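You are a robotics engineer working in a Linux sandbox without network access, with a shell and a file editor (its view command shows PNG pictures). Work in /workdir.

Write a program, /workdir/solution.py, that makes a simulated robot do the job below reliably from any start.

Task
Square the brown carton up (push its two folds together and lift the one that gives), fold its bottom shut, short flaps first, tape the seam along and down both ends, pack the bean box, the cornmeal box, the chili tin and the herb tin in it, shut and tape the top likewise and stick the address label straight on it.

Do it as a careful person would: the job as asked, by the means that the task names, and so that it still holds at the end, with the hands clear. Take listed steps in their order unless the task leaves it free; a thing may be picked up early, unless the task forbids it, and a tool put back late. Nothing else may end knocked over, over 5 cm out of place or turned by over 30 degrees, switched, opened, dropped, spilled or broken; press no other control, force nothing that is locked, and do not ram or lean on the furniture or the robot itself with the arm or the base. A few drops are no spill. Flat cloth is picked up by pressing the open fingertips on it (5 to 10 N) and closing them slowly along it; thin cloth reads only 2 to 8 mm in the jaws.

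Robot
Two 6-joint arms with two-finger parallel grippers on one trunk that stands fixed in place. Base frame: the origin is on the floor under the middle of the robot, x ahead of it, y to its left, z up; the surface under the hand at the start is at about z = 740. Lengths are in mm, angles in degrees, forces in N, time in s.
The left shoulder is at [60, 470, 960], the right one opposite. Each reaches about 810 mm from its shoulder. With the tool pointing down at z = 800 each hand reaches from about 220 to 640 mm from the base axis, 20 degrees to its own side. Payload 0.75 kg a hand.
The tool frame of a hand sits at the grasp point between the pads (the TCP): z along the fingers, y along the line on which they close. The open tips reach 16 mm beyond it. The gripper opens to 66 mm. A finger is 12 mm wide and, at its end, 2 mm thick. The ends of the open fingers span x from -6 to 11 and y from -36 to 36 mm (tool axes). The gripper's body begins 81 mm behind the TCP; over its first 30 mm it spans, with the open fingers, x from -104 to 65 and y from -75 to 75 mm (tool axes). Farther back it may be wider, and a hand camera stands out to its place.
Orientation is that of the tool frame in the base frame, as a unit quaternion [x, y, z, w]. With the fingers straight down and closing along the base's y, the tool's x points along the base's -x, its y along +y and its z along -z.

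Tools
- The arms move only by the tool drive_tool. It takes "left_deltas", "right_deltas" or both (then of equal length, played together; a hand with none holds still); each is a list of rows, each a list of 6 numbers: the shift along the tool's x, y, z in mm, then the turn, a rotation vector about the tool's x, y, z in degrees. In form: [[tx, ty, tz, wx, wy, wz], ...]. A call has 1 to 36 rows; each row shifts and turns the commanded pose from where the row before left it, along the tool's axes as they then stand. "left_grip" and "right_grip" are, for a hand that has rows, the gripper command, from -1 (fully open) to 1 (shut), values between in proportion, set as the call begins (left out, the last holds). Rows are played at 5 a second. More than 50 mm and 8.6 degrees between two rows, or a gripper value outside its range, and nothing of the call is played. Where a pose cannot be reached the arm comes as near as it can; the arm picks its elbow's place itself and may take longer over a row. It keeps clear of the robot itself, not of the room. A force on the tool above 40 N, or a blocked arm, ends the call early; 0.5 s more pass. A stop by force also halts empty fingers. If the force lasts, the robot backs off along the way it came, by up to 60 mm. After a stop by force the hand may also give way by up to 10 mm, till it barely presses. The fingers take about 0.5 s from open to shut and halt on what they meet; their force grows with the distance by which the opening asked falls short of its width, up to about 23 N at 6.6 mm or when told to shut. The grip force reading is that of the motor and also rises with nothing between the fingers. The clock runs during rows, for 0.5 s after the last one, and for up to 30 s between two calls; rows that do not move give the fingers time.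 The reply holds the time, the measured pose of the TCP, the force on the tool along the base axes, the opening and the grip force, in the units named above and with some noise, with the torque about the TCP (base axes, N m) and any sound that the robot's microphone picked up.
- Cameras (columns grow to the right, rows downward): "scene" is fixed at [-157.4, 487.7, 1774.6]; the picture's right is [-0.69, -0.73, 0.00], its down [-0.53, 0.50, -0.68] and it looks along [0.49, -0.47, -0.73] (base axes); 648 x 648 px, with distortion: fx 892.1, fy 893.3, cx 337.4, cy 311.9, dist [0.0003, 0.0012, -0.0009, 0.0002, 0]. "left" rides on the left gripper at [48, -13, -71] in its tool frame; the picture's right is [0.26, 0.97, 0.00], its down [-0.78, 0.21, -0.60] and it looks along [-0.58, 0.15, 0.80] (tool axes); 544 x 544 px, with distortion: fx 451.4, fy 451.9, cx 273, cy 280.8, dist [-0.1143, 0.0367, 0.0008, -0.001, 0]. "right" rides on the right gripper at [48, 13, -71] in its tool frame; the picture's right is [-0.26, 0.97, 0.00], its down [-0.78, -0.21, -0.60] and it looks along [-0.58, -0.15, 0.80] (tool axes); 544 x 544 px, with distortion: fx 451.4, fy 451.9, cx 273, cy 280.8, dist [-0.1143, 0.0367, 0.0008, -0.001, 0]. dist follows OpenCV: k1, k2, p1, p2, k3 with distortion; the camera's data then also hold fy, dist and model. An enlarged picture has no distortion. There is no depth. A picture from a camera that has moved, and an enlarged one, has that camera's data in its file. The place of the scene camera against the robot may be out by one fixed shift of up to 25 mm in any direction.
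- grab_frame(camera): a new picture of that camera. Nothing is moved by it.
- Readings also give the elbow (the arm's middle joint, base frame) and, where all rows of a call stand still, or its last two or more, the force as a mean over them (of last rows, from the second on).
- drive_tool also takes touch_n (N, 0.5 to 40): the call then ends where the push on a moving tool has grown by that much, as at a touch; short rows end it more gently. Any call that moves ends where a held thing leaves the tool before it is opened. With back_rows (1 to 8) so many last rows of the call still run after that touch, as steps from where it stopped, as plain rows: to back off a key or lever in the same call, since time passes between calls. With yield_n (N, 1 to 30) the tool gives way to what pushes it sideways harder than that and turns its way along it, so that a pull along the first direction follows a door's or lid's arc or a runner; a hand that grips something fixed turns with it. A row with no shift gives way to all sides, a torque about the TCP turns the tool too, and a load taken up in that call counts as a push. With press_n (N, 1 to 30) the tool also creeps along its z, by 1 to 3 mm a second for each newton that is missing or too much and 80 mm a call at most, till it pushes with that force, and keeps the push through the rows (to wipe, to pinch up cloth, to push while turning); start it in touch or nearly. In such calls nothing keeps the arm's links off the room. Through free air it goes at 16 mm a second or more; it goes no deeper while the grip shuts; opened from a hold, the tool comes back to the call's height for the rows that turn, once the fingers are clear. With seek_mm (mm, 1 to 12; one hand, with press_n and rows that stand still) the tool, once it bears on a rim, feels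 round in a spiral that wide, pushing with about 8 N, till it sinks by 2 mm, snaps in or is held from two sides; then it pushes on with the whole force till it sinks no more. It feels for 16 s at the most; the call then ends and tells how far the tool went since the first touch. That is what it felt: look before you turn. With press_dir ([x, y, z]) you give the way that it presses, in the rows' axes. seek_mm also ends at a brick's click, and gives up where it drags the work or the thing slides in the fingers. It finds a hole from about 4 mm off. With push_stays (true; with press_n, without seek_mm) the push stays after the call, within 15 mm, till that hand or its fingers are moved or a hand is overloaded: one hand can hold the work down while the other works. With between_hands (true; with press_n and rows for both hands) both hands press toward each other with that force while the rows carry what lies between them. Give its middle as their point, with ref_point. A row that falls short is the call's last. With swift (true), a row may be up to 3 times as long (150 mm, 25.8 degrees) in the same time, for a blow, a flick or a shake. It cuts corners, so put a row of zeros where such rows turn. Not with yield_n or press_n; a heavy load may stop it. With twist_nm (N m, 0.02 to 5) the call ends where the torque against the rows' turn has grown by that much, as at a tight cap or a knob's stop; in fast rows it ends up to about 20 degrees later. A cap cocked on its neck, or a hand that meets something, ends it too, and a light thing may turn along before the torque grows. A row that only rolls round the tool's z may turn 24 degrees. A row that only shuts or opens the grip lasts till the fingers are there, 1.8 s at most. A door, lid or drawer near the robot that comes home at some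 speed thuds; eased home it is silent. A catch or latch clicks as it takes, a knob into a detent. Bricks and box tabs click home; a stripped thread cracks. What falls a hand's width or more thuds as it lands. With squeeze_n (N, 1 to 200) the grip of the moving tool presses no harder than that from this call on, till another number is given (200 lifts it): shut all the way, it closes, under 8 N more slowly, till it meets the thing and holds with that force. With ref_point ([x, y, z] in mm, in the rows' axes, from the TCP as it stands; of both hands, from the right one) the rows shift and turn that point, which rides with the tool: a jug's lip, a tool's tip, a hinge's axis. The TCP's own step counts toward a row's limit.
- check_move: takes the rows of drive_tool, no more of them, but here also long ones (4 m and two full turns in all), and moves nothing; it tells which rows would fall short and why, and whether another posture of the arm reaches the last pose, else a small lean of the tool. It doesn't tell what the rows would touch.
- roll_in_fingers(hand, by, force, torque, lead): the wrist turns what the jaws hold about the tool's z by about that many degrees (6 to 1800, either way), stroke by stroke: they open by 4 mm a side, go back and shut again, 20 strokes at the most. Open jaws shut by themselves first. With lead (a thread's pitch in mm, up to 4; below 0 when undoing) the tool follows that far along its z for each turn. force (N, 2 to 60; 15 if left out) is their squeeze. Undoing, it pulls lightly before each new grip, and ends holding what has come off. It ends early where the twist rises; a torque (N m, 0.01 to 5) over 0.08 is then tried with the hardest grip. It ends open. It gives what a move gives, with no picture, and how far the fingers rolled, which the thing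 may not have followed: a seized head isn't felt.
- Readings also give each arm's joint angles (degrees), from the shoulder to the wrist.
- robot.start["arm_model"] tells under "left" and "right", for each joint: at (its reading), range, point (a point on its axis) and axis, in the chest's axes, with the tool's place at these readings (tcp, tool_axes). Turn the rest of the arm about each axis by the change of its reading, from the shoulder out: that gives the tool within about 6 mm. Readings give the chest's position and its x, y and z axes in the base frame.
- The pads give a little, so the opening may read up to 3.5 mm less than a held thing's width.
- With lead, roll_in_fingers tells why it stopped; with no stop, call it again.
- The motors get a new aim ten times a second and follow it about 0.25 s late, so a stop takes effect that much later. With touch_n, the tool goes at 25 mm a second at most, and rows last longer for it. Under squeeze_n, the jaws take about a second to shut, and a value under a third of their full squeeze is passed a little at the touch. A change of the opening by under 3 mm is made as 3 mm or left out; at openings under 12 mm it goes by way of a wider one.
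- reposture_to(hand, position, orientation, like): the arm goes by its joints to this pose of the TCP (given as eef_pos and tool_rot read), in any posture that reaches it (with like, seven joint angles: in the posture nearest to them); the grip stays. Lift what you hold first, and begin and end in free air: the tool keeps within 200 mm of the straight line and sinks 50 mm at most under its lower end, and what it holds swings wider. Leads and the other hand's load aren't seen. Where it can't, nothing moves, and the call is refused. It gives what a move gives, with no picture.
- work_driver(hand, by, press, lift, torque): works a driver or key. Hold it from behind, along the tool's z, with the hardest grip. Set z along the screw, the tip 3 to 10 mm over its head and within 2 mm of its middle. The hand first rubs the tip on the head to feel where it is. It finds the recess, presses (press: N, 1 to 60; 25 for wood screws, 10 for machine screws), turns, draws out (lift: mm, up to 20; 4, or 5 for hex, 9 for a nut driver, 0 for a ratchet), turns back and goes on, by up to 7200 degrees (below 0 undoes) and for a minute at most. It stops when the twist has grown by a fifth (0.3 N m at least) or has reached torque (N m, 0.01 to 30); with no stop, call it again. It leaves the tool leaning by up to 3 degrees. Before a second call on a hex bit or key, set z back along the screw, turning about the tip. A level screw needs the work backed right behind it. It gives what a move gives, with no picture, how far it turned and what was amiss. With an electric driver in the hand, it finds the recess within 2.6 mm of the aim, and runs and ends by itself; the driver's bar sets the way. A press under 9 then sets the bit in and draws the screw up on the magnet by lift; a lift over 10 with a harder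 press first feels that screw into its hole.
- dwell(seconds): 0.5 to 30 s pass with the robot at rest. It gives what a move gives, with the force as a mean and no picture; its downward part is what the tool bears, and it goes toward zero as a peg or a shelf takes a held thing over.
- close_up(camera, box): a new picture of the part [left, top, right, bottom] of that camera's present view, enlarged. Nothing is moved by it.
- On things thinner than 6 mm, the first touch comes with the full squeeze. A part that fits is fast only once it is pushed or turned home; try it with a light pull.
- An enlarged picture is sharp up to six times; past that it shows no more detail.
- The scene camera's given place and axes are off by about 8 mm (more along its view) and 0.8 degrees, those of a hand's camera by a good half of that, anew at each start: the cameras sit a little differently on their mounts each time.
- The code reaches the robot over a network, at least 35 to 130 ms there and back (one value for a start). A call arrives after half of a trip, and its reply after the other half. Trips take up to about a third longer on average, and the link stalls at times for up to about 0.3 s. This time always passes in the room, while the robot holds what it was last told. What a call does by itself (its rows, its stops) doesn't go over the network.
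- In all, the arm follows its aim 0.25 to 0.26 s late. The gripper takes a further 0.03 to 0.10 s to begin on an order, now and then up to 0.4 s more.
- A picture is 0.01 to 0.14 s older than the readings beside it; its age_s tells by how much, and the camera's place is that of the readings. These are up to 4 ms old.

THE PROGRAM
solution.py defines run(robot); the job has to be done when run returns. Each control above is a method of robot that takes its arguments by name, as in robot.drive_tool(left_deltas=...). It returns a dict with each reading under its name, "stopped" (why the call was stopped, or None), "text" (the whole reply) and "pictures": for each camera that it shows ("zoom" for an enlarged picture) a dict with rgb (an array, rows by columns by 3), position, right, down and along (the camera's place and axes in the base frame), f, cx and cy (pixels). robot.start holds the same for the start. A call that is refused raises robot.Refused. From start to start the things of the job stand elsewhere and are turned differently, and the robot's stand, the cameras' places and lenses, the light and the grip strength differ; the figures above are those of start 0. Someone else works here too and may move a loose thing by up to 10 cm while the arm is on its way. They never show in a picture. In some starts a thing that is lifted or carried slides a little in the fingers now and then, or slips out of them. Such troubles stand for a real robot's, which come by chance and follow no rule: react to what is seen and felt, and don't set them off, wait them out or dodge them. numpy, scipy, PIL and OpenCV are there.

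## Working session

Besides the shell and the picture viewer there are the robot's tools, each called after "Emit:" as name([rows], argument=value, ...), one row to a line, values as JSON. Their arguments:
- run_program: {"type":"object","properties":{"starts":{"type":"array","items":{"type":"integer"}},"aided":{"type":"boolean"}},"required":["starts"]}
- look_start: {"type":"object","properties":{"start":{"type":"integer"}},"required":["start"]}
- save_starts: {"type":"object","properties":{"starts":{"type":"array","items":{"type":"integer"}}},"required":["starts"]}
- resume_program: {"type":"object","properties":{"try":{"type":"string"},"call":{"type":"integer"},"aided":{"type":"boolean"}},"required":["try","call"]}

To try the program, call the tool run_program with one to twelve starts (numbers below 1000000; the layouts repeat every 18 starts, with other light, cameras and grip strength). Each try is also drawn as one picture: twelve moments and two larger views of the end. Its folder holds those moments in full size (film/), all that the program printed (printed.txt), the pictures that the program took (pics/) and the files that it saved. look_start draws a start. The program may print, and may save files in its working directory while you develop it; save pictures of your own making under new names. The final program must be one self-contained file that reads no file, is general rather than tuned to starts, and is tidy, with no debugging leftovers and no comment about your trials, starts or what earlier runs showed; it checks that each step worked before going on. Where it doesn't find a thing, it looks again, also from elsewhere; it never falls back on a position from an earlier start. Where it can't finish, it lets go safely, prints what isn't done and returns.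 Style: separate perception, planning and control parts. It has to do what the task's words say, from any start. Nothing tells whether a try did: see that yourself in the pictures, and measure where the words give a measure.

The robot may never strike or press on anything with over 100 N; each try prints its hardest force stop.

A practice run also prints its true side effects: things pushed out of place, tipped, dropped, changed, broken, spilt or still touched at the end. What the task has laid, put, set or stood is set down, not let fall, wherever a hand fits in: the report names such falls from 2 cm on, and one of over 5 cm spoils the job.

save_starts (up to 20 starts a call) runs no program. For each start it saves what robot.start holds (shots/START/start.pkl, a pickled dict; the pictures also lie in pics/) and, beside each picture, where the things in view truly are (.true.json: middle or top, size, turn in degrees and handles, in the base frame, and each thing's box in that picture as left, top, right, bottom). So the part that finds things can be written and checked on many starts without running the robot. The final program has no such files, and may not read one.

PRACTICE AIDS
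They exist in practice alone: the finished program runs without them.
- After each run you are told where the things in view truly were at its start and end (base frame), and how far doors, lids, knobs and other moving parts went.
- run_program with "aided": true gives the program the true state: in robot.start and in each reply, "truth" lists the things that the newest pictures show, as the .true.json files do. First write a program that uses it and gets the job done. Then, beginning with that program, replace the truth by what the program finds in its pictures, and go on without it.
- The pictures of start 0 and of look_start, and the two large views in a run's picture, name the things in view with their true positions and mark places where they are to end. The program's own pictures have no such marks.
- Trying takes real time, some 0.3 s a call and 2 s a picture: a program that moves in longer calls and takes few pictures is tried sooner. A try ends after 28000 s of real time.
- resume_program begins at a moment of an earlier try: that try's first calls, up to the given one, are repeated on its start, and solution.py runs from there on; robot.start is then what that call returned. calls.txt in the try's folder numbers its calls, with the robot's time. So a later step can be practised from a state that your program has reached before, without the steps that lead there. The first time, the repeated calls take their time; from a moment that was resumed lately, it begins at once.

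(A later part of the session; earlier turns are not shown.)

```bash
cd /workdir && cat parts/65_skills.py parts/70_job.py; cat dev/h.py
```

```text
# ======================================================================================================================
# Skills: perception, planning and control joined
# ======================================================================================================================

PARKED = vec(-10, -20, 120, 0, 60, 0)
OVERVIEWS = {"left": [(27, 8, 84, -20, 104, -48), (33, 16, 75, 14, 110, 20), (28, 42, 31, 26, 106, 81),
                      (46, 40, 36, 25, 109, 69), (42, 41, 37, 25, 86, 86)],
             "right": [(-37, 15, 73, 2, 113, -23), (-6, 16, 75, -3, 114, -22), (18, 21, 68, 8, 115, 5),
                       (56, 35, 45, -24, 110, -85)]}
# Postures that differ in every joint while the camera stays on the table.
CALIBRATION_POSTURES = {
    "left": [(-6, 32, 86, 66, 98, 57), (45, 45, 30, 27, 69, 43), (21, 38, 63, 47, 76, 130), (31, -26, 157, 131, 28, 24),
             (28, 40, 31, 4, 116, -94), (93, 36, 74, -66, 94, -107), (74, 50, 55, -91, 48, -119),
             (91, -2, 123, -70, 53, -147), (78, 62, 38, -75, 84, -18), (54, 24, 105, 165, 15, -103)],
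    "right": [(27, 47, 65, 67, 76, 55), (39, 46, 30, 28, 103, 19), (75, 54, 48, -52, 101, 59), (76, 7, 148, -91, 80, 23),
              (66, 58, 43, -76, 107, -62), (74, 15, 128, -100, 54, -158), (87, 48, 47, -57, 79, -160),
              (-30, 10, 127, 66, 63, -116), (-17, 19, 125, 79, 72, -83), (17, -25, 136, 86, 20, 47)]}
# Where each kind of thing is sought: the middle of a square and half its side.
SEARCH = {**dict.fromkeys(GOODS, (level(450, 100, TABLE), 330)), "label": (level(500, 120, TABLE), 220),
          "tape gun": (level(540, -580, TABLE), 240), "flat carton": (level(400, -160, TABLE), 250)}


class Worker:
    """Moves about the scene, looks at it and carries small things."""

    def __init__(self, robot):
        self.hands, self.scene = Hands(robot), Scene()
        self.arms = self.hands.arms
        self.casts = dict.fromkeys(HANDS, np.zeros(2))

    def space(self, hand, without=(), opening=None):
        return Space(self.arms[hand], self.scene.blocks(without), self.arms[OTHER[hand]], opening)

    def spaces(self, without=()):
        """The room of each arm while the other one is out of its way."""
        return {hand: Space(self.arms[hand], self.scene.blocks(without), opening=GRASP_OPENING) for hand in HANDS}

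    def travel(self, hand, goal, opening=None, without=()):
        """Goes round all that is in the way to a tool pose or a posture."""
        arm = self.arms[hand]
        q = arm.chain.solve(goal) if isinstance(goal, Pose) else goal
        if slack(q) < -1:
            raise Trouble(f"a pose is out of the {hand} arm's reach")
        if arm.adrift:
            self.hands.anchor(hand)
        way = self.space(hand, without, opening).route(q)
        self.hands.move({hand: way}, step=40, turn=7.5, opening=None if opening is None else {hand: opening})

    def park(self, *hands):
        for hand in hands:
            if np.abs(self.arms[hand].q - PARKED).max() > 5:
                self.travel(hand, PARKED)

    def snap(self, hand):
        picture = self.hands.robot.grab_frame(camera=hand)["pictures"][hand]
        view = View(picture, hand, self.hands.joints_read(hand), self.hands.opening(hand))
        view.cast = self.casts[hand]
        view.place(self.hands.pose(hand), self.arms[hand].mount)
        other = self.arms[OTHER[hand]]
        centres, radii = other.chain.balls(self.hands.joints(other.hand), other.tool_balls())
        view.hide(centres[0], radii)
        return view

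    def look(self, hand, target, azimuth, tilt, distance):
        """A view of a point from about one direction, in the handiest posture that has room."""
        arm, space, options = self.arms[hand], self.space(hand, opening=FULL_OPENING), []
        for cost, pose in gazes(hand, target, azimuth, tilt, distance):
            q = arm.chain.solve(pose)
            if slack(q) > 4:
                options.append((cost + norm((q - arm.q) * (1, 1, 1, 0.5, 0.5, 0.4)) / 4, q))
        for _, q in sorted(options, key=lambda option: option[0]):
            if space.clearances(q)[0] > Space.MARGIN:
                self.travel(hand, q, FULL_OPENING)
                return self.snap(hand)
        raise Trouble(f"the {hand} hand has no room to look from")

    def tour(self, postures):
        """Views from each hand's postures, one hand after the other."""
        views = []
        for hand in HANDS:
            self.park(OTHER[hand])
            for q in postures[hand]:
                self.travel(hand, vec(*q), FULL_OPENING)
                views.append(self.snap(hand))
        return views

    def survey(self):
        """Calibrates arms and cameras on the marks of the scene, and finds all the things."""
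        views = self.tour({hand: OVERVIEWS[hand] + CALIBRATION_POSTURES[hand] for hand in HANDS})
        self.park("right")
        errors, marks = calibrate(views)
        tops = marks[np.abs(marks[:, 2] - TABLE - GOODS_HEIGHT - 1) < 9, 2]
        rise = Z * (np.median(tops) - TABLE - GOODS_HEIGHT if len(tops) > 10 else 0)
        for hand, arm in self.arms.items():
            arm.offsets, arm.mount = errors[hand]
            arm.q, arm.chain.shoulder = arm.q + arm.offsets, arm.chain.shoulder - rise
            own = [view for view in views if view.hand == hand]
            self.casts[hand] = np.median([np.median(view.chroma()[view.open > 0], 0) for view in own], 0)
            for view in own:
                view.cast = self.casts[hand]
                view.place(arm.chain.pose(view.joints + arm.offsets), arm.mount)
        for name, kind in KINDS.items():
            self.scene.spots[name] = find(views, kind, *SEARCH[name]) or self.seek(name)
        self.scene.fixed, self.scene.bare = [find_leaflet(marks - rise)], bare_places(views)

    def seek(self, name):
        """Looks the table over for a thing."""
        for postures in (OVERVIEWS, CALIBRATION_POSTURES):
            spot = find(self.tour(postures), KINDS[name], *SEARCH[name])
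            if spot is not None:
                return spot
        raise Trouble(f"the {name} is not to be seen")

    def relocate(self, hand, name):
        """Finds a thing again that is not where it was last seen."""
        last = self.scene.spots[name]
        view = self.look(hand, last.p, -45 * SIDE[hand], 12, 400)
        self.scene.spots[name] = find([view], KINDS[name], last, 170) or self.seek(name)

    def confirm(self, hand, name, pose):
        """Looks at a thing from a tool pose and corrects its spot; raises Trouble where it has been moved."""
        self.travel(hand, pose, FULL_OPENING)
        spot = find([self.snap(hand)], KINDS[name], self.scene.spots[name], 15, 12)
        if spot is None:
            self.relocate(hand, name)
            raise Trouble(f"the {name} was not where it had been")
        self.scene.spots[name] = spot
        return spot

    def pick(self, hand, name, grasp):
        """Lifts a box or tin off the table; grasp is the tool's pose in its frame."""
        pose = self.confirm(hand, name, hover(self.scene.spots[name] @ grasp)) @ grasp
        self.hands.move({hand: pose.ahead(-40)}, opening={hand: GRASP_OPENING})
        self.hands.settle(hand)
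        self.hands.move({hand: pose}, step=12)
        self.hands.grip(hand, 0, squeeze_n=12)
        self.hands.move({hand: [pose.moved(Z * 15), pose.moved(Z * 70)]}, step=15)
        body = blocks_of(GOODS[name], grasp.inv())[0]
        self.arms[hand].load, self.arms[hand].opening = Load(body.balls(), 1.2, body.pose.p), GOODS_WIDTH
        self.check_hold(hand, name)

    def check_hold(self, hand, name):
        if not GOODS_WIDTH - 8 < self.hands.opening(hand) < GOODS_WIDTH + 4:
            self.arms[hand].load = None
            self.hands.grip(hand, FULL_OPENING)
            self.relocate(hand, name)
            raise Trouble(f"the {name} is not in the hand")

    def set_down(self, hand, name, grasp, place):
        pose = place @ grasp
        self.travel(hand, pose.moved(Z * 70), without=[name])
        self.scene.spots[name] = place
        self.check_hold(hand, name)
        self.hands.move({hand: pose.moved(Z * 12)}, step=20)
        self.hands.move({hand: pose}, step=5)
        self.arms[hand].load = None
        self.hands.grip(hand, GRASP_OPENING)
        self.hands.move({hand: [pose.ahead(-40), hover(pose)]})

    def shift(self, name, places):
        """Takes a box or tin to one of the places; False if no hand can."""
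        plan = plan_shift(self.spaces([name]), name, self.scene.spots[name], places)
        if plan is None:
            return False
        hand, grasp, place = plan
        self.park(OTHER[hand])
        self.pick(hand, name, grasp)
        self.set_down(hand, name, grasp, place)
        return True

    def hand_over(self, name, hand, grasps):
        """Takes a box or tin to where a hand can get it with one of the grasps; False if that cannot be done."""
        flat = blocks_of(FLAT, self.scene.spots["flat carton"]) if "flat carton" in self.scene.spots else []
        places = free_places(self.scene, name, [Box(block.pose, -block.half - 25, block.half + 25) for block in flat])
        return self.shift(name, within_reach(self.spaces([name])[hand], places, grasps))
# ======================================================================================================================
# The job
# ======================================================================================================================

class Job(Worker):
    """The steps of the job, each of which checks its own outcome."""

    def __init__(self, robot):
        super().__init__(robot)
        self.sites = None

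    def make_room(self):
        """Chooses where to work, and puts the goods that stand there aside."""
        found = self.scene.spots["flat carton"]
        self.sites = choose_sites(self.spaces([*GOODS, "flat carton", "table"]), found)
        room = working_room(self.sites, found)
        for _ in range(3 * len(GOODS)):
            names = [name for name in GOODS if gap_between(blocks_of(GOODS[name], self.scene.spots[name]), room) < -8]
            if not names:
                return
            if not (any(self.shift(name, free_places(self.scene, name, room)) for name in names)
                    or any(self.hand_over(name, "left", goods_grasps(name, (0, 24, -24))) for name in names)):
                break
        raise Trouble("the goods could not be put aside")

    def sight_flat(self):
        last = self.scene.spots["flat carton"]
        self.park("left")
        view = self.look("right", last @ vec(0, -HALF_WIDTH, 0), 30, 12, 420)
        spot = find([view], FLAT, last, 130, 45) or self.seek("flat carton")
        (x, y, yaw), _, _ = fit_outline([view], "brown", lambda v: Carton.lying(level(v[0], v[1], TABLE, v[2]), 2).solids(),
                                        (*spot.p[:2], spot.yaw), (8, 8, 3), (9, 6, 4, 3))
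        self.scene.spots["flat carton"] = level(x, y, TABLE, yaw)
        return self.scene.spots["flat carton"]

    def place_flat(self):
        """Drags the flat carton, one end at a time, to where both hands reach its folds."""
        goal = self.sites.flat
        for _ in range(8):
            spot = self.sight_flat()
            misses = {along: norm(goal @ (Y * along) - spot @ (Y * along)) for along in (70, -220)}
            if max(misses.values()) < 14:
                return
            along = 70 if misses[70] > 14 else -220
            space = self.space("right", ["flat carton", "table"], 0)
            ways = [[flat_drag(spot.blend(goal, share), along, turn) for share in (0, 0.5, 1)] for turn in range(0, 360, 30)]
            way = max(ways, key=lambda poses: space.rate(poses) - abs(self.arms["right"].chain.solve(poses[0])[5]) / 50)
            self.travel("right", way[0].moved(Z * 40), 0)
            self.hands.move({"right": way[0].moved(Z * 3)}, step=12)
            self.hands.move({"right": way[:1] * 5 + way[1:]}, step=10, press_n=6)
            self.hands.withdraw("right", Z * 50)
        raise Trouble("the flat carton could not be drawn into place")

    def sight_tube(self, spot):
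        """Finds the lying carton, however far it is open; gives its spot and its corner's angle."""
        def build(values):
            return Carton.lying(level(*values[:2], TABLE, values[2]), values[3])

        starts = [(spot.p[0], spot.p[1] + shift, spot.yaw, corner) for corner in range(2, 136, 22) for shift in (-50, 0, 50, 100)]
        views, middle = [], spot @ vec(-30, 0, 75)
        for round_ in range(2):
            views += [self.look("right", middle, 40 + 40 * round_, 35, 400), self.look("left", middle, -55 - 25 * round_, 45, 420)]
            values = find_carton(views, build, starts, (16, 16, 5, 10))
            if values is not None:
                self.scene.spots.pop("flat carton", None)
                self.scene.carton = build(values)
                return level(*values[:2], TABLE, values[2]), max(values[3], 2)
        raise Trouble("the carton is not to be made out")

    def lift_fold(self, spot, corner, rise):
        """Pushes the folds together and lifts the right one, rise above its middle; True if it came along."""
        hands = self.hands
        outward = {hand: spot.y * SIDE[hand] for hand in HANDS}
        starts = {"left": fold_stop(spot, corner).moved(outward["left"] * 8),
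                  "right": fold_hook(spot, corner).moved(outward["right"] * 8 + Z * rise)}
        for hand, opening in (("right", FULL_OPENING), ("left", 0)):
            self.travel(hand, starts[hand].ahead(-50), opening)
        hands.move({hand: starts[hand].moved(Z * 6) for hand in HANDS}, step=12)
        hands.move({"left": pressing(starts["left"], -3 * Z), "right": starts["right"]}, step=4)
        hands.settle("right")
        stages = [(corner, 3)] + [stage for stage in ((2.1, 15), (4, 24), (10, 26), (20, 16), (32, 9), (45, 5)) if stage[0] > corner]
        hands.move({"left": [pressing(fold_stop(spot, angle), force * outward["right"] - 3 * Z) for angle, force in stages],
                    "right": [pressing(fold_hook(spot, angle).moved(Z * rise * (angle < 20)), force * outward["left"])
                              for angle, force in stages]}, step=7)
        view = self.snap("right")
        return max((corner, 45), key=lambda angle: likeness([view], "brown", Carton.lying(spot, angle).solids())) >= 45

    def bend_over(self, spot, corner):
        """Opens the carton on, and bends it so far past square that it springs back to square; gives its spot."""
        hands, tube = self.hands, spot.moved(spot.y * ((self.sites.tube.p - spot.p) @ spot.y))
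        stages = [(spot.blend(tube, share), corner + (90 - corner) * share) for share in np.linspace(0.1, 1, 10)]
        hands.move({"left": [pressing(fold_stop(*stage).moved(Z * 3), -4 * spot.y) for stage in stages],
                    "right": [pressing(fold_hook(*stage), 4 * spot.y) for stage in stages]}, step=12)
        hands.move({"right": pressing(top_drag(tube, 90), 4 * spot.y - 18 * Z)}, step=5, turn=3)
        away = fold_stop(tube, 90).ahead(-30)
        hands.move({"left": [away, away.moved(tube.y * 110 + Z * 130)]})
        hands.move({"right": [pressing(top_drag(tube, angle), np.interp(angle, (100, 135), (-18, -7)) * Z + 3 * spot.y)
                              for angle in np.linspace(94, 135, 10)]}, step=8)
        hands.call("dwell", seconds=8)
        hands.move({"right": [pressing(top_drag(tube, angle), -4 * Z) for angle in np.linspace(130, 105, 6)]
                    + [top_drag(tube, 100).moved(Z * 50)]}, step=12)
        return tube

    def square(self):
        spot, corner = self.scene.spots["flat carton"], 2
        for rise in (1, -2, 4, 1, 7):
            if self.lift_fold(spot, corner, rise):
                spot = self.bend_over(spot, max(corner, 45))
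            else:
                self.hands.move({hand: self.hands.pose(hand).ahead(-50).moved(Y * 10 * SIDE[hand]) for hand in HANDS})
            self.scene.carton = Carton.lying(spot, 90)
            spot, corner = self.sight_tube(spot)
            if corner > 80:
                return
        raise Trouble("the carton would not stay square")

    def stand(self):
        """Takes the tube by a short flap and stands it on the station, bottom up."""
        hands, tube = self.hands, self.scene.carton
        goal = Carton.standing(self.sites.station, tube.corner, (0, 0, 0, 0), False)
        pinch = flap_pinch(tube)
        self.park("left")
        self.travel("right", (tube.pose @ pinch).ahead(-50), 40)
        hands.move({"right": tube.pose @ pinch}, step=12)
        if not 0.5 < hands.grip("right", 0, squeeze_n=200) < 7:
            raise Trouble("the flap is not in the hand")
        hands.move({"right": [frame @ pinch for frame in turning_up(tube, goal)]}, step=20)
        hands.move({"right": goal.pose @ pinch}, step=6)
        hands.grip("right", 30)
        hands.move({"right": (goal.pose @ pinch).ahead(-50)}, step=15)
        self.scene.carton = goal
"""dev harness: logging proxy, checkpoints, scene peeks"""
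import pickle, os, sys, time, traceback
from sol import *
import sol, dv
np.set_printoptions(precision=1,suppress=True,linewidth=220)
log=dv.log
CAL11={'left':([-.44,-.64,.27,1.09,-.04,-.37],[3.6,.3,-9.4,-.29,.27,.17]),'right':([.62,-.01,-.62,-1.81,.6,-1.71],[-.4,.06,-1.04,-.41,-.11,-.24])}
class Proxy:
    dry=False
    def __init__(s,robot,calls=0):
        s.r=robot; s.calls=calls; s.start=robot.start; s.Refused=robot.Refused; s.truth={}; s.hands=None; s.quiet=False; s.n=0; s.scene=None; s.tag=''; s.fresh={}; s.note(robot.start)
        with open('replies.pkl','ab') as fh: pickle.dump((calls,{a:b for a,b in robot.start.items() if a not in('pictures','text')}),fh)
    def note(s,r):
        if r.get('pictures'): s.fresh={t['name']:t for t in r.get('truth') or []}; s.truth.update(s.fresh)
    def __getattr__(s,name):
        if name.startswith('__'): raise AttributeError(name)
        def f(**k):
            r=getattr(s.r,name)(**k); s.calls+=1; s.note(r); H=s.hands
            with open('replies.pkl','ab') as fh: pickle.dump((s.calls,{a:b for a,b in r.items() if a not in('pictures','text')}),fh)
            if name in('drive_tool',) and H and not s.quiet:
                H.reply=r
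                for h in HANDS:
                    if h+'_deltas' in k:
                        m=H.pose(h); a=H.arms[h].aim
                        log(f"#{s.calls} {h[0]}",m.p.round().astype(int),'e',m.p-a.p,'F',H.force(h).round().astype(int),'op',r[h+'_opening'],'q',H.joints(h).astype(int),r.get('heard') or '')
            if r.get('stopped'): log('  STOP',s.calls,r['stopped'][:160])
            for x in r:
                if 'out of reach' in x: log('  OOR',s.calls,str(r[x])[:160])
            for c,p in (r.get('pictures') or {}).items():
                s.n+=1; nm=f'v{s.n:03d}_{s.tag or k.get("camera")}'; s.tag=''
                cv2.imwrite(nm+'.jpg',p['rgb'][:,:,::-1],[1,92])
                if k.get('camera')!='scene' and H:
                    pickle.dump(dict(pic=p,truth=r.get('truth'),r={a:b for a,b in H.reply.items() if a not in('pictures','truth','text')},cam=k.get('camera'),cal={h:(a.offsets,a.mount,a.chain.shoulder) for h,a in H.arms.items()}),open(nm+'.pkl','wb'))
            return r
        return f
    def peek(s,c,rad=250,tag='s'):
        v=s.scene; u=v.project(c); w=min(324,rad*v.K[0,0]/np.linalg.norm(c-v.pose.p)); u=np.clip(u,w,648-w); s.tag=tag
        s.close_up(camera='scene',box=[int(b) for b in(u[0]-w,u[1]-w,u[0]+w,u[1]+w)])
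    def carton(s):
        t=s.truth.get('brown carton',{})
        log('   carton',t.get('centre'),t.get('yaw'),t.get('tilt'),'in',s.truth.get('brown carton inside',{}).get('top'),' '.join(f"{''.join(w[0] for w in k[13:].replace('back','k').split()[:2])}={v['now']:.0f}" for k,v in sorted(s.truth.items()) if 'now' in v))
    def show(s,*names):
        for k,t in s.fresh.items():
            if any(n in k for n in names): log('   ',k,t.get('centre'),t.get('yaw'),t.get('tilt'),t.get('foot_top_z'))
def rig(robot,resume=None):
    """bench for start 11 with its known calibration"""
    P=Proxy(robot,resume[1] if resume else 0); P.scene=dv.View(pickle.load(open('/workdir/shots/11/start.pkl','rb'))['pictures']['scene'])
    H=Hands(P); P.hands=H
    for h,a in H.arms.items():
        a.offsets=vec(*CAL11[h][0]); a.mount=nudge(vec(*CAL11[h][1])); a.chain.shoulder=a.chain.shoulder-Z*3; H.adopt(h); a.opening=H.opening(h)
    return P,H
O=Pose()
ROOM=[Box(O,(200,-900,600),(900,900,740)),Box(O,(-400,-700,0),(190,700,830)),Box(Pose((590,-220,740),rot(Y,25)),(0,-240,0),(100,240,330))]
def travel(H,h,T,blocks,**k):
    a=H.arms[h]; q=a.chain.solve(T) if isinstance(T,Pose) else T
    if slack(q)<0: raise Trouble(f'unreachable {h} {T.p} {q}')
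    if a.adrift: H.anchor(h)
    H.move({h:Space(a,ROOM+blocks,H.arms[OTHER[h]]).route(q)},step=38,turn=7,**k)
```

```bash
cd /workdir; ls dev; ls runs | tail -50
```

```text
__pycache__
cal0.py
cal1.py
cal2.py
cal3.py
data.py
design.py
dry.py
dv.py
exp.py
fitk.py
geo.py
h.py
kin.py
lay.py
mont.py
plot.py
sag.py
sag2.py
sfm.py
sol.py
stage.py
steps.py
t_cal.py
t_find.py
t_plan.py
t_sites.py
x0.py
034_start11
035_start11
036_start11
037_start11
038_start11
039_start11
040_start11
041_start11
042_start11
043_start11
044_start11
045_start11
046_start11
047_start11
048_start11
049_start11
050_start11
051_start11
052_start11
053_start11
054_start11
055_start11
056_start11
057_start11
058_start11
059_start11
060_start11
061_start11
062_start11
063_start11
064_start11
065_start11
066_start11
067_start11
067_start23
067_start4
068_start11
069_start11
070_start11
071_start11
072_start11
072_start12
072_start13
072_start5
072_start7
072_start9
073_start9
074_start9
075_start9
scene_9.pkl
```

```bash
cd /workdir && cat runs/071_start11/exp_used.txt; echo ------; cut -c1-170 runs/071_start11/log.txt | tail -60; echo ------; cat runs/039_start11/exp_used.txt; echo -----; cat runs/044_start11/exp_used.txt
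```

```text
from h import *
FROM=('039_start11',96)
def back(p,f,t,u=0,side=1):
    f=unit(f); Rm=axes(lean(f,t),x=side*np.cross(f,Z)); dn=-f*cosd(t)-Z*sind(t)
    return Pose(p-Rm@vec(2.5,0,16-u)-dn*(.293*u+(2 if u else 0)),Rm)
def long_at(K,side,a,x,cam,dz=0):
    F=K.hinge(side)@Pose((0,x,0),rot(Y,-a))
    return back(F@vec(2,0,76)+Z*dz,-K.hinge(side).x,np.interp(a,[0,40,80],[85,65,55]),np.interp(a,[0,50,80],[25,25,15]),cam)
def holder(K,end,t,s,y,cam,depth=2):
    Rm=K.pose.R@rot(X,s)@axes(lean(-end*X,t),x=cam*Y)
    up=np.sign(Rm[2,1]); return Pose(K.pose@vec(-end*45,y,-depth)-Rm@vec(2.5,up*34,16),Rm)
def run(robot):
    P,H=rig(robot,FROM); K=Carton.standing(level(402,-106,740,9),90,(79,0,79,0),0)
    B=[Box(K.pose,(-113,-78,-178),(113,78,76)),Box(O,(270,30,740),(610,250,815))]
    def see(): P.peek(K.pose.p,200); P.carton()
    see()
    H.move({'right':H.arms['right'].aim.moved(Z*20)},opening={'right':66})
    travel(H,'right',holder(K,-1,22,0,-32,1,-110),B); travel(H,'left',long_at(K,LEFT,0,-40,1,25),B,opening={'left':0})
    H.move({'right':holder(K,-1,22,0,-32,1,-30)}); see()
    H.move({'right':holder(K,-1,22,0,-32,1,6)},step=6,hold=1); see()
    H.move({'left':long_at(K,LEFT,0,-40,1,0)},step=8)
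    for a0,a1 in((0,15),(15,35)):
        H.move({'left':[long_at(K,LEFT,a,-40,1,-6) for a in np.linspace(a0,a1,5)]},hold=1); see()
    H.move({'right':[holder(K,-1,22,0,-32,1,-40),holder(K,-1,22,0,-35,1,-110),holder(K,-1,22,0,-130,1,-120)]}); see()
    H.move({'left':[long_at(K,LEFT,a,-40,1,-3) for a in np.linspace(35,88,10)]},hold=8); see()
    H.move({'left':[long_at(K,LEFT,a,-40,1,5) for a in (70,55,40)]+[long_at(K,LEFT,40,-40,1,50),long_at(K,LEFT,40,-40,1,80).moved(Y*100)]}); see()
    travel(H,'right',long_at(K,RIGHT,0,0,-1,25),B,opening={'right':0}); H.move({'right':long_at(K,RIGHT,0,0,-1,0)},step=8)
    for a0,a1 in((0,20),(20,45),(45,88)):
        H.move({'right':[long_at(K,RIGHT,a,0,-1,-6 if a<50 else -3) for a in np.linspace(a0,a1,6)]},hold=1); see()
    H.move({'right':[long_at(K,RIGHT,a,0,-1,5) for a in (70,55,40)]+[long_at(K,RIGHT,40,0,-1,50),long_at(K,RIGHT,40,0,-1,80).moved(-Y*100)]}); see()
------
   carton [395.0, -30.0, 866.0] -171.0 90 in [406.0, -106.0, 911.0] kb=0 kw=93 fb=-0 ft=1 lb=79 lw=87 rb=79 rt=0 rw=87
#98 r [ 352 -111 1067] e [-1.4  0.9 10.1] F [-5 -6 -3] op 66.1 q [ 47  30  44   8 114 -49] 
#100 r [ 417 -138 1025] e [ 2.4  0.5 -3.6] F [4 4 0] op 66.1 q [ 48  13  80 -15  69 132] 
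#102 l [ 435  -31 1027] e [1.9 0.3 1.1] F [-3  4  1] op 0.0 q [ 41  28  90 115  44 -37] 
#103 r [ 416 -137  949] e [1.1 1.9 0.2] F [0 1 2] op 66.1 q [ 48  16  92 -16  55 137] 
   carton [395.0, -30.0, 866.0] -171.0 90 in [406.0, -106.0, 911.0] kb=0 kt=0 kw=93 fb=-0 ft=1 lb=79 lt=-0 lw=87 rb=79 rt=0 rw=87
#105 r [ 416 -137  915] e [1.5 2.1 2.3] F [-1  2  4] op 66.1 q [ 48  18  95 -18  49 139] 
   carton [394.0, -30.0, 866.0] -172.0 90 in [405.0, -106.0, 911.0] kb=0 kt=0 kw=93 fb=-0 ft=1 lb=92 lt=-0 lw=87 rb=96 rt=0 rw=87
#107 l [ 434  -30 1003] e [1.  1.  2.3] F [1 0 2] op 0.0 q [ 41  30  91 118  46 -42] 
#108 l [ 439  -50 1001] e [2.6 1.9 9. ] F [-6  7  4] op 0.0 q [ 43  32  85 106  38 -30] 
   carton [394.0, -32.0, 866.0] -172.0 90 in [405.0, -108.0, 911.0] kb=0 kt=2 kw=93 fb=11 ft=1 lb=94 lt=-0 lw=87 rb=97 rt=0 rw=87
#110 l [445 -75 993] e [ 4.2  2.  13.9] F [-4  7  6] op 0.0 q [45 35 74 81 32 -4] 
   carton [395.0, -33.0, 866.0] -172.0 90 in [406.0, -109.0, 911.0] kb=0 kt=3 kw=93 fb=26 ft=1 lb=94 lt=-0 lw=87 rb=97 rt=0 rw=87
#112 r [ 430 -236 1034] e [ 0.4  0.1 -4.4] F [3 3 1] op 66.1 q [ 36   2  93 -11  64 121] 
   carton [395.0, -34.0, 866.0] -172.0 90 in [406.0, -110.0, 911.0] kb=0 kt=3 kw=93 fb=26 ft=-1 lb=88 lt=-0 lw=87 rb=79 rt=0 rw=87
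#114 l [ 448 -103  938] e [ 3.9 -1.9 13.8] F [ 2 -2  6] op 0.0 q [48 45 59 51 33 24] 
   carton [393.0, -17.0, 866.0] -173.0 90 in [403.0, -93.0, 911.0] kb=-1 kt=-0 kw=93 fb=78 ft=-1 lb=89 lt=-0 lw=87 rb=88 rt=0 rw=87
#116 l [ 443   16 1058] e [ 1.9 -2.2 -3.1] F [ 4 -3  0] op 0.0 q [37 19 84 68 41  6] 
   carton [392.0, -18.0, 866.0] -173.0 90 in [402.0, -94.0, 911.0] kb=-1 kt=1 kw=92 fb=38 ft=2 lb=88 lt=-0 lw=88 rb=83 rt=0 rw=88
#118 r [ 414 -172 1025] e [-1.7  1.7 -1.3] F [1 0 1] op 0.0 q [ 14  19 106  89  82 -36] 
#119 r [ 414 -172 1001] e [-0.9  1.9  0.2] F [-1  0  1] op 0.0 q [ 14  22 107  90  82 -40] 
#120 r [ 415 -148 1000] e [ 3.9 -1.4 10.7] F [-2 -3  6] op 0.0 q [ 18  19 105  84  73 -33] 
   carton [393.0, -10.0, 866.0] -173.0 90 in [402.0, -86.0, 911.0] kb=10 kt=-2 kw=92 fb=34 ft=2 lb=87 lt=-0 lw=88 rb=83 rt=0 rw=88
#122 r [ 413 -117  991] e [ 6.8  0.6 20.8] F [-2 -3 14] op 0.0 q [ 24  18 101  76  64 -24] 
   carton [391.0, -5.0, 866.0] -173.0 90 in [400.0, -81.0, 911.0] kb=29 kt=-3 kw=90 fb=28 ft=2 lb=84 lt=-0 lw=90 rb=84 rt=0 rw=90
#124 r [404 -99 931] e [0.3 4.7 6.9] F [1 2 5] op 0.0 q [ 29  23 100  68  56 -21] 
   carton [386.0, -28.0, 866.0] -172.0 90 in [397.0, -104.0, 911.0] kb=85 kt=5 kw=90 fb=28 ft=0 lb=89 lt=-0 lw=90 rb=89 rt=0 rw=90
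#126 r [ 409 -224 1058] e [ 1.5 -1.2 -2.4] F [4 2 0] op 0.0 q [ 10   7 101  66  80 -17] 
   carton [387.0, -26.0, 866.0] -172.0 90 in [397.0, -102.0, 911.0] kb=42 kt=1 kw=91 fb=28 ft=0 lb=86 lt=-0 lw=89 rb=87 rt=0 rw=89
------
from steps import *
def run(robot):
    g=Rig(robot,('037_start11',88)); c=vec(390,-110,880)
    def ang():
        g.peek(c,300); g.carton()
    ang(); C=frame(g); log(C.p,C.yaw)
    at=lambda a,dz=0: short_at(C,-1,a,dz,42)
    g.go(right=g.aim['right'].moved(Z*70)); g.swing(right=[at(0,80).turned(Y,-25),at(0,30)])
    g.go(right=[at(0,0)]+[at(a,np.interp(a,[0,30,60],[-8,-6,-2])) for a in np.linspace(0,138,24)],step=10,hold=12); ang()
    g.go(right=[at(125),at(110),at(110,130)]); ang(); C=frame(g)
    for h,sd,side in(('right',-1,-1),('left',1,1)):
        at=lambda a,dz=0: long_at(C,sd,a,dz,0,side)
        g.swing(**{h:at(0,45)}); ang()
        g.go(**{h:at(0,0)},step=10)
        for a0,a1 in((0,15),(15,45),(45,85)):
            g.go(**{h:[at(a,np.interp(a,[0,30,60],[-10,-8,-4])) for a in np.linspace(a0,a1,6)]},hold=1); ang()
        g.go(**{h:[at(70),at(55),at(40),at(40,40),at(40,80).moved(Y*sd*120)]}); ang(); C=frame(g)
-----
from steps import *
def run(robot):
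    g=Rig(robot,('043_start11',157)); c=vec(390,-110,880)
    def ang(r=300):
        g.peek(c,r); g.carton()
    C=g.mem['C']
    g.go(left=straddle(C,-65,-26,y=6),step=8,hold=2); ang()
    H=Pose((-187.7,33.3,-12.6),axes((.327,.02,-.945),x=(-.94,.05,-.33))); g.mem['H']=H
    d=-C.R[:,0]
    g.swing(right=gunpose(vec(470,-330,900),d,85)@H)
    g.go(right=[gunpose(C@vec(150,-130,-30),d,90)@H,gunpose(C@vec(150,0,-45),d,95)@H],hold=2); ang(); gun_truth(g); g.look('right'); g.look('left')
    log(g.pose('right')@H.inv()@vec(-141.5,50.5,0),g.pose('right')@H.inv()@vec(-230,32.6,0))
```

```bash
cd /workdir && cat runs/056_start11/exp_used.txt; echo ------; cat dev/steps.py | head -120
```

```text
from steps import *
def run(robot):
    g=Rig(robot,('045_start11',164)); c=vec(390,-110,930)
    C=g.mem['C']; H=g.mem['H']; d=-C.R[:,0]
    def G(x,y,z,t,w,f):
        P=gunpose(C@vec(x,y,z),rot(Z,w)@d,t)
        return loaded('right',P@H,[(4.4*Z,P@vec(-120,45,0)),(C.R@vec(f[0],0,f[1]),P.p)],g.qa['right'])
    def roll(*P):
        for p in P:
            g.quiet=True; g.go(right=G(*p),step=5,ang=3,hold=1); g.peek(c,230); log(p,g.r.get('heard'),'F',g.force('right'),g.r['right_moment'],'roller',C.inv()@(g.pose('right')@H.inv()).p); roller_true(g)
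    g.go(left=loaded('left',straddle(C,-65,0,y=0),[(C.R@vec(3,0,-22),C@vec(-65,0,0))],g.qa['left']),step=5)
    roll((130,-4,-52,90,0,(0,0)),(123,-4,-52,90,0,(-4,0)),(123,-4,-52,90,0,(-7,0)),(123,-4,-30,90,0,(-7,0)),(123,-4,0,90,0,(-7,0)),(123,-4,20,90,0,(0,0)),(110,-4,22,88,0,(0,0)),(106,-4,19,86,0,(0,-7)),(20,-5,17,72,0,(0,-7)))
    g.quiet=False
    L=g.aim['left']; g.go(left=[g.pose('left').moved(Z*35),g.pose('left').moved(vec(30,130,60))])
    roll((-50,-7,13,50,2,(0,-7)),(-104,-8,8,30,4,(0,-7)))
    g.quiet=False
    g.go(left=[straddle(C,20,50,az=-60),straddle(C,20,10,az=-60)]); g.go(left=loaded('left',straddle(C,20,0,az=-60),[(C.R@vec(-3,0,-22),C@vec(20,0,0))],g.qa['left']),step=5)
    roll((-120,-7,12,20,4,(0,0)),(-124,-7,-6,18,4,(0,0)),(-115,-7,-8,18,4,(7,0)),(-115,-7,-30,18,4,(7,0)),(-115,-7,-52,18,4,(7,0)),(-150,-7,-40,30,4,(0,0)),(-170,-50,40,45,4,(0,0)))
------
from dv import *
def frame(g):
    """carton frame from truth: origin at the rim's middle, x along the seam (near +x)"""
    t=g.fresh
    for u,v,o in(('brown carton','brown carton back wall',90),('brown carton left wall','brown carton right wall',0)):
        if u in t and v in t:
            P=[np.array(t[u]['centre']),np.array(t[v]['centre'])]
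            c=(P[0]+P[1])/2; y=wrap(t['brown carton']['yaw'] if 'brown carton' in t else np.degrees(np.arctan2(*(P[0]-P[1])[1::-1]))+o,180)
            return level(c[0],c[1],c[2]+50.5,y)
    f=t['brown carton']; y=wrap(f['yaw'],180); F=level(*f['centre'],y)
    w=[np.array(t[k]['centre']) for k in t if k.endswith('wall')][0]; s=np.sign((F.inv()@w)[1])
    return F@Pose((0,s*76.5,50.5))
def short_at(C,end,a,dz=0,t0=46,side=1):
    d=-end*C.R[:,0]; hinge=C@vec(end*110.5,0,-3.5)
    e=Z*cosd(a)+d*sind(a); n=Z*sind(a)-d*cosd(a)
    f=-d if end>0 else rot(Z,np.interp(a,[50,90],[-15,0]))@-d
    if a<=62: return back(hinge+76*e+2*n+Z*dz,f,t0,25,side*end)
    return back(hinge+51*e+3*n+Z*dz,f,np.interp(a,[62,90,120],[t0,30,5]),0,side*end)
def long_at(C,sd,a,dz=0,x=0,side=1):
    d=-sd*C.R[:,1]; hinge=C@vec(x,sd*76.5,0)
    e=Z*cosd(a)+d*sind(a); n=Z*sind(a)-d*cosd(a)
    return back(hinge+76*e+2*n+Z*dz,d,np.interp(a,[0,40,80],[85,65,55]),np.interp(a,[0,50,80],[25,25,15]),side)
def straddle(C,x,dz,az=-30,t=45,y=0):
    f=C.R@rot(Z,az)@X; R=axes(lean(f,t),x=-f); return Pose(C@vec(x,y,2+dz)-R@vec(8,0,16),R)
def gun_truth(g):
    t=g.truth['red tape gun']; log('   gun',t['centre'],t['yaw'],t['tilt'],t.get('handles'))
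def roller_true(g):
    t=g.truth['red tape gun']; c=np.array(t['centre']); d=np.array(t['handles'][0])-c
    u=rot(Z,wrap(t["yaw"],180))@-X; th=np.degrees(np.arctan2(d[2],d@u))+11
    K=level(*g.truth['brown carton inside']['top'][:2],916.5,wrap(g.truth['brown carton inside']['yaw'],180))
    p=c-u*(141.5*cosd(th)-50.5*sind(th))-Z*(141.5*sind(th)+50.5*cosd(th))
    log('   TRUE roller',K.inv()@p,'theta',round(th),'yaw',round(wrap(np.degrees(np.arctan2(u[1],u[0]))-K.yaw,180)),'tilt',t['tilt'],'carton',K.p[:2])
def loaded(h,T,loads,q):
    q=near(h,T,q); W=np.zeros(6)
    for F,at in loads: W+=np.r_[F,np.cross((at-T.p)/1000,F)]
    return fk(h,q+SOFT*(jac(h,q).T@W))[0]
def side(K,s,gap,tilt,z=-85):
    'open tips on the long wall s (+1 left), tips in a line along x'
    n=K.R[:,1]*s; R=axes(-n*cosd(tilt)-K.R[:,2]*sind(tilt),x=-K.R[:,2])
    return Pose(K@vec(0,s*(78.3+gap),z)-R@vec(2.5,0,16),R)
def side2(K,s,gap,tilt,roll,yaw=0,z=-60):
    'closed tips on the long wall s; tool leans down by tilt, roll 0 = camera down, +90 = camera toward carton +x'
    n=K.R[:,1]*s; u=K.R[:,2]; zz=rot(u,yaw*s)@(-n*cosd(tilt)-u*sind(tilt)); R=axes(zz,x=-u*cosd(roll)+rot(u,yaw*s)@K.R[:,0]*sind(roll))
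    return Pose(K@vec(0,s*(78.3+gap),z)-R@vec(2.5,0,16),R)
def pull_at(hinge,d,a,dz=0,t0=46,side=1):
    'flap with hinge point, falling toward d, at angle a; hand on the d side'
    e=Z*cosd(a)+d*sind(a); n=Z*sind(a)-d*cosd(a)
    if a<=62: return back(hinge+76*e+2*n+Z*dz,-d,t0,25,side)
    return back(hinge+51*e+3*n+Z*dz,-d,np.interp(a,[62,90,120],[t0,30,12]),0,side)
```

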